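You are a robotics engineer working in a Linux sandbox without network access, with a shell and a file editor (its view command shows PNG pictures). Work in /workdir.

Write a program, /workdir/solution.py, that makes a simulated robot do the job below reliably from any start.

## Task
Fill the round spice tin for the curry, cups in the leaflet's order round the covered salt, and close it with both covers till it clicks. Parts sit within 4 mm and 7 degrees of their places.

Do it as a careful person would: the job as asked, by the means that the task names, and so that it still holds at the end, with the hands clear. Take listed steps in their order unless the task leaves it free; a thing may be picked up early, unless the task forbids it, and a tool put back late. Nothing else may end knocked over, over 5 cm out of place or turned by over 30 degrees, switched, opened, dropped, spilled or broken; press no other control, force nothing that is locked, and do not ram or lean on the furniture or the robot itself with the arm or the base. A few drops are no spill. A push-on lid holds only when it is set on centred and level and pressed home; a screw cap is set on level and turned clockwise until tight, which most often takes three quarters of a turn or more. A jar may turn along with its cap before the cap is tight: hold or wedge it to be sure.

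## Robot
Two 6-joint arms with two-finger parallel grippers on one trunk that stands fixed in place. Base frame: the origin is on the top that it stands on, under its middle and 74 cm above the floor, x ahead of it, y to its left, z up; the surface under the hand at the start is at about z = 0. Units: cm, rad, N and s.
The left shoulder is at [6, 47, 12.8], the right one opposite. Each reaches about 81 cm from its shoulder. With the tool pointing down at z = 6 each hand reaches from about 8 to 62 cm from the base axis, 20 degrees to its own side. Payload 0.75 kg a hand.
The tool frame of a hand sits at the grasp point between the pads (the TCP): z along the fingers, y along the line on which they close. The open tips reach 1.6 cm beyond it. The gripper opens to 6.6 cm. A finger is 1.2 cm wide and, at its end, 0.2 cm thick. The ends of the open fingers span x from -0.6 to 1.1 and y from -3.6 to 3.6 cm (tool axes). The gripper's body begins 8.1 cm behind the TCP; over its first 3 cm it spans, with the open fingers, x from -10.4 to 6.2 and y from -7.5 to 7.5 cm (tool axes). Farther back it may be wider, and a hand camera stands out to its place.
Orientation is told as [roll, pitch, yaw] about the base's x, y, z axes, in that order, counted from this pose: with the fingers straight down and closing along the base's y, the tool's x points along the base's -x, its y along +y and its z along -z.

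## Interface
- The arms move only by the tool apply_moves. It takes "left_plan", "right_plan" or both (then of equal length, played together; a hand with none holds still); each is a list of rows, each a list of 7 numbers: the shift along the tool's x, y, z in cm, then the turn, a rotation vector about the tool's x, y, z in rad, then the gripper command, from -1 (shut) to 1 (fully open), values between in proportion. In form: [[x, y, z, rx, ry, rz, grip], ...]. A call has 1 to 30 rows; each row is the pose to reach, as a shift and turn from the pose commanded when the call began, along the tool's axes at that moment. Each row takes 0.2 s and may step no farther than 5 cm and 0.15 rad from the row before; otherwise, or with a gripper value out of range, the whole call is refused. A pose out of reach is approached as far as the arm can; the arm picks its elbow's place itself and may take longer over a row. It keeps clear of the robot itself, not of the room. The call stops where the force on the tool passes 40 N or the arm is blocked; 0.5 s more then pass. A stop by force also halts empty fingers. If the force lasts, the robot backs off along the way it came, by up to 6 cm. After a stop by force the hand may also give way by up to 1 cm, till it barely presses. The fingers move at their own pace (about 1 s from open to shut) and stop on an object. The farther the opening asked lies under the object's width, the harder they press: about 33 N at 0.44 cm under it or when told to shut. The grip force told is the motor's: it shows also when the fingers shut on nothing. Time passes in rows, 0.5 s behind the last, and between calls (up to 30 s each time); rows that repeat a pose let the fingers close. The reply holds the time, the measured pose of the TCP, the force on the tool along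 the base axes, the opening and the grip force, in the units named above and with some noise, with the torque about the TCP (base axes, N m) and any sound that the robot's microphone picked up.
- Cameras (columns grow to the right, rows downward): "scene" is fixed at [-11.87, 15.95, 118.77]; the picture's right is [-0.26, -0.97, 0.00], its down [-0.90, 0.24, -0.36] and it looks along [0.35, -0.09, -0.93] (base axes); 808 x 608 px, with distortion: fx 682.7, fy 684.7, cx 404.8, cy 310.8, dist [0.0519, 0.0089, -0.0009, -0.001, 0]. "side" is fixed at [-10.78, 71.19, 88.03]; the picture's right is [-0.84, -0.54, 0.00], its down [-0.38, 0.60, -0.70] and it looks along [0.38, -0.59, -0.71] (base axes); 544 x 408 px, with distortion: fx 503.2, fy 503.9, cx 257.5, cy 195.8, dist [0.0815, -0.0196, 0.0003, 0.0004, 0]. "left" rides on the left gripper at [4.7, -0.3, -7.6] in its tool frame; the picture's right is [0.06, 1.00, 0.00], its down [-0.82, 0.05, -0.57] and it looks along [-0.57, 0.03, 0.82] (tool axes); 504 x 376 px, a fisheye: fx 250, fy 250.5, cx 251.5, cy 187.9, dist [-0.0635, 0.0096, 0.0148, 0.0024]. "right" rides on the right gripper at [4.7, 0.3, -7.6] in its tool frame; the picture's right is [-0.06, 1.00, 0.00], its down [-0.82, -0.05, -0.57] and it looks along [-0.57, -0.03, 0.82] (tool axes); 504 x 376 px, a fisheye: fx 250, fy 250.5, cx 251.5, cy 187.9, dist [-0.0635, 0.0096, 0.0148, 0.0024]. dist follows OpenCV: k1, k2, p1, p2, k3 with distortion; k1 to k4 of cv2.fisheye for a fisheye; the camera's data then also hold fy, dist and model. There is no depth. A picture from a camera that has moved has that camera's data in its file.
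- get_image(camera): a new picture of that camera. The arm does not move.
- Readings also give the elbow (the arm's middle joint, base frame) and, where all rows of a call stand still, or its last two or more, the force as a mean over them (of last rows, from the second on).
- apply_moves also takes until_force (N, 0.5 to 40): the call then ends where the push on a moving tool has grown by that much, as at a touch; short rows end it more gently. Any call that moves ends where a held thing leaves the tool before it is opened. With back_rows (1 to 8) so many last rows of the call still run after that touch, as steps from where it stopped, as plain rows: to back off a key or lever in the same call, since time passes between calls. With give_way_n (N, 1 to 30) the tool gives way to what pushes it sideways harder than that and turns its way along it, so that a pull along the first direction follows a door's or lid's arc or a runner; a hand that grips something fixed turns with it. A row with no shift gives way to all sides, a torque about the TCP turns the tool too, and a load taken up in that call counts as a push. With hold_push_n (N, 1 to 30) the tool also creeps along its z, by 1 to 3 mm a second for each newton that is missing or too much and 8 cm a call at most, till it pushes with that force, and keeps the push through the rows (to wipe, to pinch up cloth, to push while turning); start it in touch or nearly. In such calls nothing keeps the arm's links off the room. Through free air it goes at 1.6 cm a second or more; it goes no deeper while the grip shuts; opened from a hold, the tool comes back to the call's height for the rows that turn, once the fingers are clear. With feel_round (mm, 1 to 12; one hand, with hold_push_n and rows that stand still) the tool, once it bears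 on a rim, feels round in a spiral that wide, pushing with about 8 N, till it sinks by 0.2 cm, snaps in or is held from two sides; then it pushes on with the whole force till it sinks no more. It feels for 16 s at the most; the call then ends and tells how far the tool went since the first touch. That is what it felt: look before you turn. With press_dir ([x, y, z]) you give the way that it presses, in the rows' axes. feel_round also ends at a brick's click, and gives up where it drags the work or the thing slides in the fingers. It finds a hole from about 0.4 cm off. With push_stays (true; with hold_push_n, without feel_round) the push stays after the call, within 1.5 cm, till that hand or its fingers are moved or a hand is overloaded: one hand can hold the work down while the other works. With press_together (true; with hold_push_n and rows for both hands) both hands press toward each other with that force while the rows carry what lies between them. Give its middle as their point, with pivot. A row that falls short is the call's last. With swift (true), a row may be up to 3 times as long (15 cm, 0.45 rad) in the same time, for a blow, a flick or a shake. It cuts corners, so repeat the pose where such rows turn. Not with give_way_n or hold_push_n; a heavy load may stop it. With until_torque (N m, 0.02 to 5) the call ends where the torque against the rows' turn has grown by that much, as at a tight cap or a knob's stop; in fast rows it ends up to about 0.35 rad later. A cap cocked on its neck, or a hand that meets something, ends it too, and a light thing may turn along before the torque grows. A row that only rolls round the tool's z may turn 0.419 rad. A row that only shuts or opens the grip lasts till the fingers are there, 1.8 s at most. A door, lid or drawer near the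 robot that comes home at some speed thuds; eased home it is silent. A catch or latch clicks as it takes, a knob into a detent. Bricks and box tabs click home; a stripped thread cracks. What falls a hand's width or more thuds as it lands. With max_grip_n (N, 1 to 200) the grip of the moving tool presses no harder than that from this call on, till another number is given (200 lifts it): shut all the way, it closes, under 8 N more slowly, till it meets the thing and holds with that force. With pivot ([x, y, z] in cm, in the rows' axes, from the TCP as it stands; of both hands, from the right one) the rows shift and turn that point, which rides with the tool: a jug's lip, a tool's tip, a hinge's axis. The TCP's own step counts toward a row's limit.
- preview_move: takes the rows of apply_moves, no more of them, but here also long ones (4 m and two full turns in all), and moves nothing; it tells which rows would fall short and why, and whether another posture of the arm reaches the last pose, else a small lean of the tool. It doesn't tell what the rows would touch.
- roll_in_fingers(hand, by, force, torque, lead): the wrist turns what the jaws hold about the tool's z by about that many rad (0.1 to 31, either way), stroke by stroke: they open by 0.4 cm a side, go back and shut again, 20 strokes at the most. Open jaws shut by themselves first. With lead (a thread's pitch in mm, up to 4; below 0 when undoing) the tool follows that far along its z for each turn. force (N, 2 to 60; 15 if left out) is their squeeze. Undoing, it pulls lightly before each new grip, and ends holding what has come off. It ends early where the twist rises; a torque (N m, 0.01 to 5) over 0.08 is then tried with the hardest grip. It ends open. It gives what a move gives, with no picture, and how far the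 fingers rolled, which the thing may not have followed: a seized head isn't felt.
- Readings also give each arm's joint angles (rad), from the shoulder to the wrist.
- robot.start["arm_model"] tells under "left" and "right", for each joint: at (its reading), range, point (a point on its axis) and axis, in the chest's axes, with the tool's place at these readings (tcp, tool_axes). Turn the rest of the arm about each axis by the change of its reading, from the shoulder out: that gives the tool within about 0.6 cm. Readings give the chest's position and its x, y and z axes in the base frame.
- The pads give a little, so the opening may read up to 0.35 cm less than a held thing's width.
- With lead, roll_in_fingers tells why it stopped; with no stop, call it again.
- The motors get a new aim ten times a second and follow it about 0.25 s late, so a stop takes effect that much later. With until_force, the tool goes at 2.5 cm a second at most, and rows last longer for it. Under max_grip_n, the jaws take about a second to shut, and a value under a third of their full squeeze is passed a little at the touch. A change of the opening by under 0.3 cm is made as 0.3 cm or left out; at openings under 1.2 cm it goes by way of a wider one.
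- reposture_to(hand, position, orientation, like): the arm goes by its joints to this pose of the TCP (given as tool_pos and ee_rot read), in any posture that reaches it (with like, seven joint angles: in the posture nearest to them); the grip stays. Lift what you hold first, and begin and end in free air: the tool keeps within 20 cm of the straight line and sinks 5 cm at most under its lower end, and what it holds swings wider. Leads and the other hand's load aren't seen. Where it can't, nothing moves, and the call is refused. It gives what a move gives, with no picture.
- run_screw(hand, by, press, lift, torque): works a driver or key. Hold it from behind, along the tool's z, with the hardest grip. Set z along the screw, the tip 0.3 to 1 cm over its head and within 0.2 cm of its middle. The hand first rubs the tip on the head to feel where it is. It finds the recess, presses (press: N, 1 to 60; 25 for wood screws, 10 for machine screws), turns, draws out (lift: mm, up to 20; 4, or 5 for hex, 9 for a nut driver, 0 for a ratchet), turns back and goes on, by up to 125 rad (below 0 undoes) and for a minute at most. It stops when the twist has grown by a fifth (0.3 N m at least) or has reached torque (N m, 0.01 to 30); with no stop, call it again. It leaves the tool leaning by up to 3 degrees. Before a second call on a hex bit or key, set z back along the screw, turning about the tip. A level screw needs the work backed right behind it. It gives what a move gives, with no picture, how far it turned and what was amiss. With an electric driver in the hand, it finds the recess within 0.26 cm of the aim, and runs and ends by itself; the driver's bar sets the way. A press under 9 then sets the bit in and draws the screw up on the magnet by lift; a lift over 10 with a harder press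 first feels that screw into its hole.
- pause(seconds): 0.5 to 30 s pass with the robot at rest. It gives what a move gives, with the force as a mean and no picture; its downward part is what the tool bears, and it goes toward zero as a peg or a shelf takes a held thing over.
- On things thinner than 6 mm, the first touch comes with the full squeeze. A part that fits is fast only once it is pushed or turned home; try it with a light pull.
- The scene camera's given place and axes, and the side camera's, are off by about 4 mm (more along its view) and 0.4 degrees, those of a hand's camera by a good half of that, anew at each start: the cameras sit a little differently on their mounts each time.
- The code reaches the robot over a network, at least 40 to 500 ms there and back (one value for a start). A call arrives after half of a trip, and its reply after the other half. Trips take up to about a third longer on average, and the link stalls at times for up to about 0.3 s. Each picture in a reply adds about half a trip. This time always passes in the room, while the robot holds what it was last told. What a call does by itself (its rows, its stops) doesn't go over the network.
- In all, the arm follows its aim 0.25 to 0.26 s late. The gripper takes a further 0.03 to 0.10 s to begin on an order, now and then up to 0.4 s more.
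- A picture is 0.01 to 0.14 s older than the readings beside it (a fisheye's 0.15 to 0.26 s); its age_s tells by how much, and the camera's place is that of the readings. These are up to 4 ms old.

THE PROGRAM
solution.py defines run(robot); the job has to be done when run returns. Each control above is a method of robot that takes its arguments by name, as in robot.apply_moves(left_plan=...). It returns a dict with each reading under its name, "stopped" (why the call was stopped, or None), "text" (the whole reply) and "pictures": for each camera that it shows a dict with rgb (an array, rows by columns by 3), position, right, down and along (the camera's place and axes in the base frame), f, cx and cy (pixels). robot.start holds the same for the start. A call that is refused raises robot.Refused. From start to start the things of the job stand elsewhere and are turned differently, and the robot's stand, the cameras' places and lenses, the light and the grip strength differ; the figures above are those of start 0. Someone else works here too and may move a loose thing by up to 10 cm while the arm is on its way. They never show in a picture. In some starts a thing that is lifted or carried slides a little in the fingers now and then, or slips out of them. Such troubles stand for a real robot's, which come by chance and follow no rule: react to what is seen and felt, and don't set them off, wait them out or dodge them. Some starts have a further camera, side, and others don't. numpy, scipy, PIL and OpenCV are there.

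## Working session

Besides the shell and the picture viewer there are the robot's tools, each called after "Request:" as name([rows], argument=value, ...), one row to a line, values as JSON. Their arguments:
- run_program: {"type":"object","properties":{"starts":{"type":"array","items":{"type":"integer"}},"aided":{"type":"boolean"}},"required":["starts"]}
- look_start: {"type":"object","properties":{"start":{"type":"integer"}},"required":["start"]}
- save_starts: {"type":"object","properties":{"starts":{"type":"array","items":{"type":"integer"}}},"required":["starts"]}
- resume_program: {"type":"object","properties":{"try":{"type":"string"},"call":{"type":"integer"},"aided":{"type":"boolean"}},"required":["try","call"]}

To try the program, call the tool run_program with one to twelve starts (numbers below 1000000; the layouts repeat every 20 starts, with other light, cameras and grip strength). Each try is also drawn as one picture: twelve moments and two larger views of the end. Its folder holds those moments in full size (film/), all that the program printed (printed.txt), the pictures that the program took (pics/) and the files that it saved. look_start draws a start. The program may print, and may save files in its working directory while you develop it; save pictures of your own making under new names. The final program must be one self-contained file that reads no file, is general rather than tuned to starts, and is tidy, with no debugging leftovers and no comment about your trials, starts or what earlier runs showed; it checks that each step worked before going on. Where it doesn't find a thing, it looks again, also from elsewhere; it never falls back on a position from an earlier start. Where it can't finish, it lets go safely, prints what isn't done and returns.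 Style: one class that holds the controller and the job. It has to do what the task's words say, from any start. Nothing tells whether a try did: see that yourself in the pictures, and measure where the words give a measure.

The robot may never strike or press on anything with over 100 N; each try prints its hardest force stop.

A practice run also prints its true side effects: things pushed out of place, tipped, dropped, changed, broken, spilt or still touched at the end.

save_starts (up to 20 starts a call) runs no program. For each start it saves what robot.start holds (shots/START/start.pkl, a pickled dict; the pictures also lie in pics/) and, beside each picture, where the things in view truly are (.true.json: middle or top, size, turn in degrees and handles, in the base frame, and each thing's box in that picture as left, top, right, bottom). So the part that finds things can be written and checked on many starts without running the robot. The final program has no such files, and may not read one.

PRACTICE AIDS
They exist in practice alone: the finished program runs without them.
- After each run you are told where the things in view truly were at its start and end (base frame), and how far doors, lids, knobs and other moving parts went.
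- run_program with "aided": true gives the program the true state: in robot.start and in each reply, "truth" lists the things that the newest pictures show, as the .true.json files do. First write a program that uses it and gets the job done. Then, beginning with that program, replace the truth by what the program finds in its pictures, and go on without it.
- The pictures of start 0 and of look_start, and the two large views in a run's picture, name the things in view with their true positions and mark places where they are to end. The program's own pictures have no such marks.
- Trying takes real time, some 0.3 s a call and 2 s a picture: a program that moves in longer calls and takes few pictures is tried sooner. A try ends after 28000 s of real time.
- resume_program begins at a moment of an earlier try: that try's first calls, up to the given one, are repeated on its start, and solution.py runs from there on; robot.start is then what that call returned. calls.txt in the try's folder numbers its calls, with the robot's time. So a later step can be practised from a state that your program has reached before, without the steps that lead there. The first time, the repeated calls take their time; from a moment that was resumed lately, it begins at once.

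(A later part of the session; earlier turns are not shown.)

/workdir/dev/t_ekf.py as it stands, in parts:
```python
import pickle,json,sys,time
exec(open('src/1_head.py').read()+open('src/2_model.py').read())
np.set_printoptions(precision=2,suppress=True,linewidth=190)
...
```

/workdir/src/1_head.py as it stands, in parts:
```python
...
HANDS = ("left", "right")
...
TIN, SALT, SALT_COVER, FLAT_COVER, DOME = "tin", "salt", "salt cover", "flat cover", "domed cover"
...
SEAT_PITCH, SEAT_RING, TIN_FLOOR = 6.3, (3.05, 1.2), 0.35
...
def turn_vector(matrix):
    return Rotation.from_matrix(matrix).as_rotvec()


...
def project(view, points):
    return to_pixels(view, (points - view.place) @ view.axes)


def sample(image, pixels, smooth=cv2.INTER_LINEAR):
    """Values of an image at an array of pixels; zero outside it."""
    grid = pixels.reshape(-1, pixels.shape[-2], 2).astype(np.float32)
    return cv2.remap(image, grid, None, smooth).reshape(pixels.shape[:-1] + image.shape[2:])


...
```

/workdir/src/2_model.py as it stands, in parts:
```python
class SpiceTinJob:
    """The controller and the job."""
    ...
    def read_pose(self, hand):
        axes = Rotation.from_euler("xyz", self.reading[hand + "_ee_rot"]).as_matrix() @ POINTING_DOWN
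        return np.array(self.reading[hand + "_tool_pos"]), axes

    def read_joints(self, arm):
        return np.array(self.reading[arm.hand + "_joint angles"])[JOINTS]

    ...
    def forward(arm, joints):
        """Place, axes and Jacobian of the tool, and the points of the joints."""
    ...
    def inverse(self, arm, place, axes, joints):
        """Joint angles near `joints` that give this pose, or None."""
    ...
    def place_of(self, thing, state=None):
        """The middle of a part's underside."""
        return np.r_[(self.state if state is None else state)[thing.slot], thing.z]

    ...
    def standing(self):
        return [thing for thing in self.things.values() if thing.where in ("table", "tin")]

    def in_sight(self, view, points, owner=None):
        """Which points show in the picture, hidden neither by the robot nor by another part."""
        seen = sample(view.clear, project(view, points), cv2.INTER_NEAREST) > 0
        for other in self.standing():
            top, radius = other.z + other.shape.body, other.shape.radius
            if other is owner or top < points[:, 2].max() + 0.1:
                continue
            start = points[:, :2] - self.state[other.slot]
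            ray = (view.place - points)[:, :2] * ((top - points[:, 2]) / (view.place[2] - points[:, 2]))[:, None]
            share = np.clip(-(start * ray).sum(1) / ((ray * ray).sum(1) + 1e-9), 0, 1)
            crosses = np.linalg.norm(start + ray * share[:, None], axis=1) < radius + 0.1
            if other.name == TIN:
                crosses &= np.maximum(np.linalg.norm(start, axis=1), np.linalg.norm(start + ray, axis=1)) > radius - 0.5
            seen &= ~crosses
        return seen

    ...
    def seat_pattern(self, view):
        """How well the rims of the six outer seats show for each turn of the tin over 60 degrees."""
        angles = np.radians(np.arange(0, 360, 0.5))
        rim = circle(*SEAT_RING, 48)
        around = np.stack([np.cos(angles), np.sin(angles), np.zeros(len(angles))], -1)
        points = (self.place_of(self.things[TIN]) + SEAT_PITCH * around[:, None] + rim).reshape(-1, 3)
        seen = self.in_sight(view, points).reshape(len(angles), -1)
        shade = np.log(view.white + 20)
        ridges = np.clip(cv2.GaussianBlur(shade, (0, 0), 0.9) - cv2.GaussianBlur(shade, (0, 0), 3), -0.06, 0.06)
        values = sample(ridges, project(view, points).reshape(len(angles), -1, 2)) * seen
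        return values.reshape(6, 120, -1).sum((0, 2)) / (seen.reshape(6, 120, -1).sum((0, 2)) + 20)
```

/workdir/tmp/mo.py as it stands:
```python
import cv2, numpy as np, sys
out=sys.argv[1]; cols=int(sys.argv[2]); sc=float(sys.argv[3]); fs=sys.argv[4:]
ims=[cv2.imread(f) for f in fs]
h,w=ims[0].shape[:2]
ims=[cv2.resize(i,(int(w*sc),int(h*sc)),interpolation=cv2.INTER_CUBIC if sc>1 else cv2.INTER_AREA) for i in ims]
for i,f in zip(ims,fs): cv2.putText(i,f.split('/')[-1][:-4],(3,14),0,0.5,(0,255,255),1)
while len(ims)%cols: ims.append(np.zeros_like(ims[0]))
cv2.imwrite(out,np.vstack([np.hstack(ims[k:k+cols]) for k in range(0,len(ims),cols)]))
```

```bash
cd /workdir; python - <<'E'
s=open('src/2_model.py').read()
a=s.index('            if other is owner or top <'); b=s.index('            seen &= ~crosses')
s=s[:a]+'''            if other is owner or top < heights.max() + 0.1:
                continue
            start = points[..., :2] - self.state[other.slot]
            ray = (view.place - points)[..., :2] * (top - heights) / (view.place[2] - heights)
            share = np.clip(-(start * ray).sum(-1) / ((ray * ray).sum(-1) + 1e-9), 0, 1)
            crosses = np.linalg.norm(start + ray * share[..., None], axis=-1) < radius + 0.1
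            if other.name == TIN:
                crosses &= np.linalg.norm([start, start + ray], axis=-1).max(0) > radius - 0.5
'''+s[b:]
s=s.replace('''        seen = sample(view.clear, project(view, points), cv2.INTER_NEAREST) > 0
        for other in self.standing():''','''        seen, heights = sample(view.clear, project(view, points), cv2.INTER_NEAREST) > 0, points[..., 2:]
        for other in self.standing():''')
s=s.replace('''        points = (self.place_of(self.things[TIN]) + SEAT_PITCH * around[:, None] + rim).reshape(-1, 3)
        seen = self.in_sight(view, points).reshape(len(angles), -1)''','''        points = self.place_of(self.things[TIN]) + SEAT_PITCH * around[:, None] + rim
        seen = self.in_sight(view, points)''').replace("project(view, points).reshape(len(angles), -1, 2)) * seen","project(view, points)) * seen")
open('src/2_model.py','w').write(s)
E
python dev/t_ekf.py 0 | cut -c1-200
```

```text
0 cal right 5  inn [-0.03  0.01  0.  ] [-0.02 -0.04 -0.05] map [ 0.16 -0.24] [0.05 0.06] seat 53.0 (0.015) acc 53.0 true 52.0 0.1s
0 cal right 4  inn [ 0.11 -0.1   0.04] [0.07 0.06 0.19] map [ 0.16 -0.22] [0.06 0.07] seat 51.5 (0.010) acc 52.0 true 52.0 0.1s
0 cal right 5  inn [ 0.04  0.   -0.06] [-0.04 -0.12  0.03] map [ 0.15 -0.22] [0.06 0.08] seat 52.5 (0.025) acc 52.5 true 52.0 0.1s
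0 cal right 5  inn [-0.01 -0.05 -0.04] [0.02 0.07 0.1 ] map [ 0.14 -0.21] [0.06 0.08] seat 52.5 (0.021) acc 52.5 true 52.0 0.1s
0 cal right 6  inn [-0.05  0.05  0.01] [-0.09 -0.14 -0.03] map [ 0.14 -0.21] [0.06 0.08] seat 51.5 (0.010) acc 52.0 true 52.0 0.2s
0 cal right 5  inn [ 0.02 -0.04 -0.05] [0.09 0.06 0.08] map [ 0.14 -0.2 ] [0.06 0.09] seat 52.0 (0.017) acc 52.0 true 52.0 0.1s
0 cal right 4  inn [-0.01 -0.02 -0.02] [ 0.04  0.01 -0.01] map [ 0.14 -0.2 ] [0.06 0.09] seat 52.5 (0.018) acc 52.5 true 52.0 0.1s
0 cal right 6  inn [-0.02 -0.02 -0.02] [-0.12  0.01 -0.01] map [ 0.13 -0.2 ] [0.06 0.09] seat 3.5 (0.006) acc 52.5 true 52.0 0.3s
0 cal right 3  inn [ 0.01 -0.05 -0.04] [0.06 0.06 0.03] map [ 0.11 -0.2 ] [0.06 0.09] seat 51.5 (0.006) acc 52.0 true 52.0 0.3s
0 cal right 3  inn [-0.02 -0.01 -0.04] [ 0.05 -0.   -0.01] map [ 0.11 -0.2 ] [0.06 0.09] seat 52.0 (0.006) acc 52.0 true 52.0 0.1s
0 cal right 4  inn [-0.01  0.   -0.03] [ 0.01  0.   -0.05] map [ 0.12 -0.2 ] [0.06 0.09] seat 10.5 (0.003) acc 52.0 true 52.0 0.1s
0 cal right 7  inn [-0.04 -0.04 -0.06] [-0.13 -0.    0.01] map [ 0.11 -0.2 ] [0.06 0.09] seat 9.5 (0.002) acc 52.5 true 52.0 0.3s
0 cal right 4  inn [0.01 0.04 0.04] [0.09 0.04 0.03] map [ 0.1 -0.2] [0.06 0.09] seat 52.0 (0.012) acc 52.5 true 52.0 0.1s
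0 cal right 4  inn [ 0.05  0.01 -0.05] [-0.05 -0.1  -0.1 ] map [ 0.11 -0.2 ] [0.06 0.09] seat 52.0 (0.010) acc 52.0 true 52.0 0.1s
0 cal right 6  inn [-0.01  0.01  0.04] [-0.01 -0.04  0.01] map [ 0.1 -0.2] [0.06 0.09] seat 52.0 (0.025) acc 52.0 true 52.0 0.1s
0 cal right 5  inn [ 0.01 -0.   -0.09] [-0.1  -0.03 -0.01] map [ 0.1  -0.21] [0.06 0.09] seat 25.0 (0.003) acc 52.5 true 52.0 0.1s
0 cal right 4  inn [-0.   -0.03 -0.04] [0.06 0.   0.05] map [ 0.1  -0.21] [0.06 0.09] seat 38.5 (0.004) acc 52.5 true 52.0 0.1s
0 cal right 6  inn [ 0.04 -0.02 -0.02] [-0.23  0.02 -0.06] map [ 0.09 -0.21] [0.06 0.09] seat 51.0 (0.006) acc 52.0 true 52.0 0.1s
0 cal right 4  inn [-0.02 -0.07 -0.08] [-0.05 -0.02 -0.05] map [ 0.08 -0.21] [0.07 0.09] seat 51.0 (0.018) acc 52.0 true 52.0 0.2s
0 cal right 4 {'domed cover'} inn [ 0.03  0.02 -0.04] [-0.08  0.06 -0.03] map [ 0.08 -0.21] [0.07 0.09] seat 53.0 (0.008) acc 52.0 true 52.0 0.2s
0 cal right 5  inn [-0.06  0.12  0.05] [ 0.05 -0.22 -0.  ] map [ 0.09 -0.22] [0.06 0.08] seat 22.5 (0.007) acc 52.0 true 52.0 0.1s
0 cal right 4  inn [ 0.03 -0.04 -0.06] [ 0.03 -0.16 -0.02] map [ 0.09 -0.22] [0.06 0.08] seat 35.0 (0.003) acc 52.0 true 52.0 0.1s
0 cal right 6  inn [-0.   -0.03  0.  ] [0.01 0.05 0.09] map [ 0.09 -0.22] [0.06 0.08] seat 36.5 (0.007) acc 52.0 true 52.0 0.1s
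0 cal right 6  inn [-0.01  0.01 -0.03] [ 0.08 -0.01  0.02] map [ 0.09 -0.22] [0.06 0.08] seat 51.5 (0.005) acc 52.0 true 52.0 0.2s
0 cal right 5  inn [ 0.03 -0.01 -0.07] [-0.02 -0.1  -0.03] map [ 0.08 -0.22] [0.06 0.08] seat 59.0 (0.013) acc 52.0 true 52.0 0.3s
0 cal right 4  inn [-0.04 -0.03  0.03] [-0.13 -0.11 -0.07] map [ 0.09 -0.22] [0.06 0.08] seat 51.0 (0.015) acc 52.0 true 52.0 0.3s
0 fr right 5  inn [ 0.01 -0.03 -0.  ] [-0.06  0.01 -0.04] map [ 0.09 -0.22] [0.06 0.08] seat 52.0 (0.011) acc 52.0 true 52.0 0.7s
0 cal left 8  inn [ 0.01 -0.13  0.05] [ 0.08  0.01 -0.02] map [ 0.06 -0.18] [0.06 0.08] seat 34.5 (0.003) acc 52.0 true 52.0 0.4s
0 cal left 2  inn [0.   0.01 0.01] [ 0.03  0.   -0.04] map [ 0.06 -0.17] [0.06 0.08] seat 52.0 (0.015) acc 52.0 true 52.0 0.1s
0 cal left 5  inn [-0.01  0.04  0.01] [0.01 0.06 0.01] map [ 0.05 -0.18] [0.06 0.08] seat 51.5 (0.005) acc 52.0 true 52.0 0.3s
0 cal left 5 {'domed cover'} inn [0.03 0.   0.01] [ 0.05  0.12 -0.04] map [ 0.04 -0.17] [0.06 0.08] seat 52.0 (0.005) acc 52.0 true 52.0 0.5s
0 cal left 5  inn [-0.03 -0.12  0.01] [ 0.06 -0.   -0.  ] map [ 0.04 -0.16] [0.06 0.08] seat 52.0 (0.011) acc 52.0 true 52.0 0.1s
0 cal left 3 {'mustard seed'} inn [-0.03 -0.   -0.03] [ 0.13  0.   -0.01] map [ 0.04 -0.16] [0.06 0.08] seat 52.0 (0.011) acc 52.0 true 52.0 0.2s
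0 cal left 5  inn [ 0.05 -0.01  0.02] [ 0.03 -0.02  0.06] map [ 0.04 -0.15] [0.06 0.08] seat 52.0 (0.012) acc 52.0 true 52.0 0.1s
0 cal left 5  inn [-0.01 -0.03  0.01] [0.01 0.01 0.04] map [ 0.04 -0.15] [0.06 0.08] seat 52.0 (0.011) acc 52.0 true 52.0 0.1s
0 cal left 5  inn [0.01 0.01 0.03] [ 0.02 -0.01  0.02] map [ 0.04 -0.15] [0.06 0.08] seat 52.0 (0.007) acc 52.0 true 52.0 0.1s
0 cal left 3  inn [-0.01  0.02  0.  ] [-0.04  0.04 -0.09] map [ 0.04 -0.15] [0.06 0.08] seat 52.0 (0.009) acc 52.0 true 52.0 0.1s
0 cal left 5  inn [ 0.   -0.04 -0.  ] [0.06 0.05 0.  ] map [ 0.04 -0.15] [0.06 0.08] seat 25.5 (0.002) acc 52.0 true 52.0 0.1s
0 cal left 4 {'mustard seed'} inn [ 0.02 -0.03 -0.  ] [ 0.02 -0.02  0.05] map [ 0.04 -0.15] [0.06 0.08] seat 52.0 (0.014) acc 52.0 true 52.0 0.2s
0 cal left 5 {'mustard seed'} inn [0.   0.01 0.03] [ 0.07  0.03 -0.05] map [ 0.04 -0.14] [0.06 0.08] seat 51.5 (0.009) acc 52.0 true 52.0 0.2s
0 cal left 4 {'mustard seed'} inn [ 0.   -0.04 -0.01] [ 0.04 -0.03  0.07] map [ 0.04 -0.14] [0.06 0.08] seat 52.0 (0.009) acc 52.0 true 52.0 0.2s
0 cal left 4  inn [ 0.05 -0.03  0.03] [-0.06 -0.06  0.03] map [ 0.04 -0.15] [0.06 0.07] seat 23.5 (0.010) acc 52.0 true 52.0 0.1s
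0 cal left 6  inn [-0.02 -0.03  0.06] [0.11 0.05 0.03] map [ 0.04 -0.15] [0.06 0.07] seat 47.0 (0.012) acc 52.0 true 52.0 0.1s
0 cal left 7  inn [ 0.07 -0.06 -0.1 ] [-0.14  0.04 -0.1 ] map [ 0.02 -0.15] [0.06 0.07] seat 31.0 (0.010) acc 52.0 true 52.0 0.1s
0 cal left 4  inn [-0.01 -0.02 -0.03] [-0.03  0.07  0.04] map [ 0.02 -0.15] [0.06 0.08] seat 53.5 (0.006) acc 52.0 true 52.0 0.1s
0 cal left 5  inn [ 0.04 -0.04  0.01] [0.01 0.04 0.01] map [ 0.02 -0.15] [0.06 0.08] seat 16.5 (0.007) acc 52.0 true 52.0 0.1s
0 cal left 7  inn [0.03 0.1  0.01] [-0.17  0.01  0.01] map [ 0.02 -0.16] [0.06 0.08] seat 45.5 (0.005) acc 52.0 true 52.0 0.1s
0 cal left 5  inn [-0.01  0.01  0.02] [-0.01  0.   -0.05] map [ 0.02 -0.16] [0.06 0.08] seat 53.0 (0.005) acc 52.0 true 52.0 0.1s
0 cal left 6  inn [ 0.02 -0.01 -0.05] [-0.1   0.01  0.02] map [ 0.01 -0.16] [0.06 0.08] seat 0.0 (0.000) acc 52.0 true 52.0 0.1s
0 cal left 5  inn [-0.   -0.06  0.02] [ 0.07 -0.03 -0.02] map [ 0.02 -0.16] [0.06 0.08] seat 52.0 (0.014) acc 52.0 true 52.0 0.1s
0 cal left 5  inn [-0.02 -0.01 -0.03] [ 0.04  0.01 -0.  ] map [ 0.02 -0.16] [0.06 0.08] seat 51.5 (0.018) acc 52.0 true 52.0 0.1s
0 cal left 5  inn [ 0.01  0.06 -0.  ] [-0.04 -0.07 -0.03] map [ 0.02 -0.16] [0.06 0.08] seat 14.5 (0.011) acc 52.0 true 52.0 0.1s
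0 cal left 5  inn [ 0.03 -0.08 -0.01] [0.04 0.03 0.07] map [ 0.02 -0.16] [0.06 0.08] seat 31.0 (0.009) acc 52.0 true 52.0 0.1s
0 fr left 6  inn [-0.02  0.03  0.02] [ 0.07  0.05 -0.06] map [ 0.02 -0.16] [0.06 0.08] seat 52.0 (0.010) acc 52.0 true 52.0 0.1s
```

```bash
cd /workdir
cat > tmp/q.py <<'E'
import pickle,json,sys,time
exec(open('src/1_head.py').read()+open('src/2_model.py').read())
np.set_printoptions(precision=3,suppress=True,linewidth=190)
st,log,mlog=pickle.load(open(f'runs/003_start0/log.pkl','rb')); job=SpiceTinJob(Record(start=st))
for h in HANDS:
    a=job.arms[h]; print(h,'zero',a.zero,'\nlim',a.limits.tolist(),'\npts',a.points.tolist(),'\ndir',a.directions.tolist(),a.tcp,a.tool.tolist())
R=[];L=[]
for tag,h,p,Rm,r in mlog:
    job.reading=r; a=job.arms[h]; q=job.read_joints(a); f=job.forward(a,q); pp,RR=job.read_pose(h)
    R.append(np.r_[f[0]-pp,turn_vector(f[1]@RR.T)])
    qc=job.inverse(a,p,Rm,q)
    if qc is not None: L.append((h,q,qc-q))
print(np.mean(R,0),np.std(R,0),np.abs(R).max(0))
for k in range(1,24): print(L[k][0],L[k][1],L[k][1]-L[k-1][1],L[k][2])
print(mlog[5][4]['text'])
E
python tmp/q.py
```

```text
left zero [0.869 0.115 1.212 0.001 1.827 0.868] 
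lim [[-3.05433, 3.05433], [-1.81514, 1.22173], [0.03491, 3.10669], [-3.05433, 3.05433], [-1.8326, 2.19911], [-3.05433, 3.05433]] 
pts [[5.99, 47.01, 7.989999999999999], [5.99, 47.01, 12.79], [12.03, 39.87, 41.91], [24.56, 25.05, 46.75], [30.83, 17.64, 49.17], [30.74, 17.740000000000002, 38.7]] 
dir [[0.0, 0.0, -1.0], [0.7635, 0.6457, 0.0], [0.7635, 0.6457, 0.0], [-0.6266, 0.7409, -0.2419], [0.7637, 0.6456, -0.0007], [0.0084, -0.0089, 0.9999]] [30.67 17.82 29.2 ] [[-0.9999711150795385, 0.0001338130586476757, -0.007599414493867526], [6.617324373231015e-05, 0.9999603901088856, 0.008900215412403819], [0.007600304446933847, 0.008899455452482018, -0.9999315151873969]]
right zero [0.919 0.371 1.073 0.002 1.712 0.917] 
lim [[-3.05433, 3.05433], [-1.81514, 1.22173], [0.03491, 3.10669], [-3.05433, 3.05433], [-1.8326, 2.19911], [-3.05433, 3.05433]] 
pts [[5.99, -46.99, 7.989999999999999], [5.99, -46.99, 12.79], [15.950000000000001, -33.93, 38.59], [27.99, -18.16, 41.129999999999995], [34.010000000000005, -10.28, 42.4], [33.9, -10.38, 31.93]] 
dir [[0.0, 0.0, 1.0], [-0.795, 0.6067, 0.0], [-0.795, 0.6067, 0.0], [0.6017, 0.7885, 0.1269], [-0.7951, 0.6065, 0.0017], [-0.0098, -0.0101, -0.9999]] [ 33.82 -10.48  22.43] [[-0.9999585880772193, -0.0013953955347304463, -0.008993052980796312], [-0.0013044899257742292, 0.9999480783822328, -0.010106376487804831], [0.00900668843956027, -0.010094226616306726, -0.9999084888890439]]
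[ 0.002  0.012 -0.009 -0.    -0.    -0.   ] [0.026 0.026 0.036 0.001 0.001 0.001] [0.086 0.083 0.113 0.003 0.002 0.002]
right [-0.496 -0.595  2.044  0.021  1.698 -0.49 ] [-0.013  0.004  0.004  0.009 -0.007 -0.01 ] [ 0.032  0.002 -0.013 -0.021  0.006  0.025]
right [0.794 0.405 1.216 0.024 1.62  0.195] [ 1.29   1.    -0.828  0.003 -0.078  0.685] [-0.     0.015 -0.002 -0.002  0.003 -0.006]
right [ 0.623  0.525  1.044  0.374  1.593 -1.639] [-0.171  0.12  -0.172  0.35  -0.027 -1.834] [ 0.     0.007  0.    -0.003 -0.001 -0.004]
right [ 0.965  0.59   1.    -0.374  1.513  1.504] [ 0.342  0.065 -0.044 -0.748 -0.08   3.143] [ 0.004  0.017 -0.013 -0.003  0.008  0.005]
right [ 0.742  0.3    1.358  0.101  1.414 -0.894] [-0.223 -0.29   0.358  0.475 -0.099 -2.398] [-0.002 -0.013 -0.013 -0.001  0.015 -0.002]
right [ 0.757  0.621  0.84  -0.215  1.808 -1.035] [ 0.015  0.321 -0.518 -0.316  0.394 -0.141] [ 0.003  0.011 -0.006 -0.007  0.003 -0.002]
right [ 0.991  0.663  0.749 -0.246  1.578  1.018] [ 0.234  0.042 -0.091 -0.031 -0.23   2.053] [ 0.004  0.006  0.003 -0.002 -0.005  0.009]
right [ 0.963  0.422  1.148 -0.218  1.428  0.913] [-0.028 -0.241  0.399  0.028 -0.15  -0.105] [-0.006 -0.035  0.021  0.005 -0.014 -0.012]
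right [ 1.052  0.538  0.85  -0.026  1.723  0.698] [ 0.089  0.116 -0.298  0.192  0.295 -0.215] [ 0.003  0.027 -0.033  0.007  0.014 -0.004]
right [ 0.747  0.063  1.689  0.168  1.171 -0.609] [-0.305 -0.475  0.839  0.194 -0.552 -1.307] [ 0.001 -0.014 -0.005 -0.004  0.001 -0.002]
right [ 0.784  0.061  1.682  0.199  1.072 -0.564] [ 0.037 -0.002 -0.007  0.031 -0.099  0.045] [ 0.007  0.019 -0.015 -0.003 -0.002  0.011]
right [ 0.995  0.298  1.229 -0.08   1.524  0.785] [ 0.211  0.237 -0.453 -0.279  0.452  1.349] [ 0.001  0.018 -0.019  0.001  0.013  0.004]
right [ 1.103  0.248  1.367 -0.182  1.281  0.602] [ 0.108 -0.05   0.138 -0.102 -0.243 -0.183] [-0.    -0.019 -0.009  0.007  0.004 -0.016]
right [ 0.77   0.243  1.375  0.042  1.234 -0.143] [-0.333 -0.005  0.008  0.224 -0.047 -0.745] [-0.006  0.017 -0.018  0.001  0.013 -0.011]
right [1.012 0.538 1.086 0.073 1.527 1.408] [ 0.242  0.295 -0.289  0.031  0.293  1.551] [ 0.005  0.01  -0.006  0.005 -0.002  0.002]
right [0.892 0.538 1.011 0.115 1.599 1.45 ] [-0.12   0.    -0.075  0.042  0.072  0.042] [-0.005  0.01  -0.005  0.001  0.002  0.006]
right [ 1.178  0.459  1.117 -0.209  1.569  1.491] [ 0.286 -0.079  0.106 -0.324 -0.03   0.041] [ 0.002 -0.023  0.004  0.003 -0.001 -0.002]
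right [ 0.784  0.082  1.585  0.099  1.237 -0.389] [-0.394 -0.377  0.468  0.308 -0.332 -1.88 ] [-0.003 -0.016 -0.     0.003  0.007 -0.008]
right [ 0.977  0.059  1.81  -0.063  1.386 -0.504] [ 0.193 -0.023  0.225 -0.162  0.149 -0.115] [ 0.004 -0.011  0.007 -0.003  0.004 -0.007]
right [ 1.262  0.342  1.384 -0.168  1.311  1.028] [ 0.285  0.283 -0.426 -0.105 -0.075  1.532] [-0.001  0.009 -0.006  0.006  0.001 -0.003]
right [ 1.19   0.037  1.77  -0.016  1.33   0.586] [-0.072 -0.305  0.386  0.152  0.019 -0.442] [-0.003 -0.017 -0.001  0.006  0.007 -0.006]
right [ 0.546 -0.133  1.862  0.012  1.41  -0.45 ] [-0.644 -0.17   0.092  0.028  0.08  -1.036] [ 0.005 -0.003 -0.018 -0.006  0.012  0.001]
right [1.087 0.426 1.269 0.075 1.447 1.449] [ 0.541  0.559 -0.593  0.063  0.037  1.899] [ 0.003  0.011 -0.018  0.006  0.015  0.007]
time_s: 27.8
left_tool_pos: [21.77, 55.02, 24.67]
left_ee_rot: [-0.015, 0.0, 0.004]
left_contact_force: [-0.4, -0.2, -0.4]
left_mean force: [0.01, -0.03, 0.46]
left_ft_torque: [0.02, 0.05, 0.01]
left_opening: 6.6
left_grasp_force: 0.2
left_joint angles: [-0.487, -0.597, 0.0, 2.044, 0.014, 1.702, -0.482]
left_elbow: [-4.49, 41.39, 41.01]
right_tool_pos: [38.45, -14.56, 17.28]
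right_ee_rot: [0.01, -0.122, 1.621]
right_contact_force: [0.3, 1.1, -2.6]
right_mean force: [-0.23, 0.55, -2.31]
right_ft_torque: [0.04, -0.14, -0.05]
right_opening: 6.6
right_grasp_force: 0.0
right_joint angles: [0.742, 0.3, 0.0, 1.358, 0.101, 1.414, -0.894]
right_elbow: [16.71, -37.19, 39.69]
right joints allow a turn about the tool's z of: [3.84, -2.094]
chest position: [-0.01, 0.01, 12.79]
chest axes: [[1.0, 0.0, 0.0], [0.0, 1.0, 0.0], [0.0, 0.0, 1.0]]
```

```bash
cd /workdir; python tmp/mo.py tmp/a.png 2 1.2 shots/{8,2,11,5}/pics/000_side.png; df -h /workdir | tail -1; nproc; free -g | head -2
```

```text
/dev/vda        252G  1.8G   80G   3% /
2
               total        used        free      shared  buff/cache   available
Mem:               3           0           3           0           0           3
```

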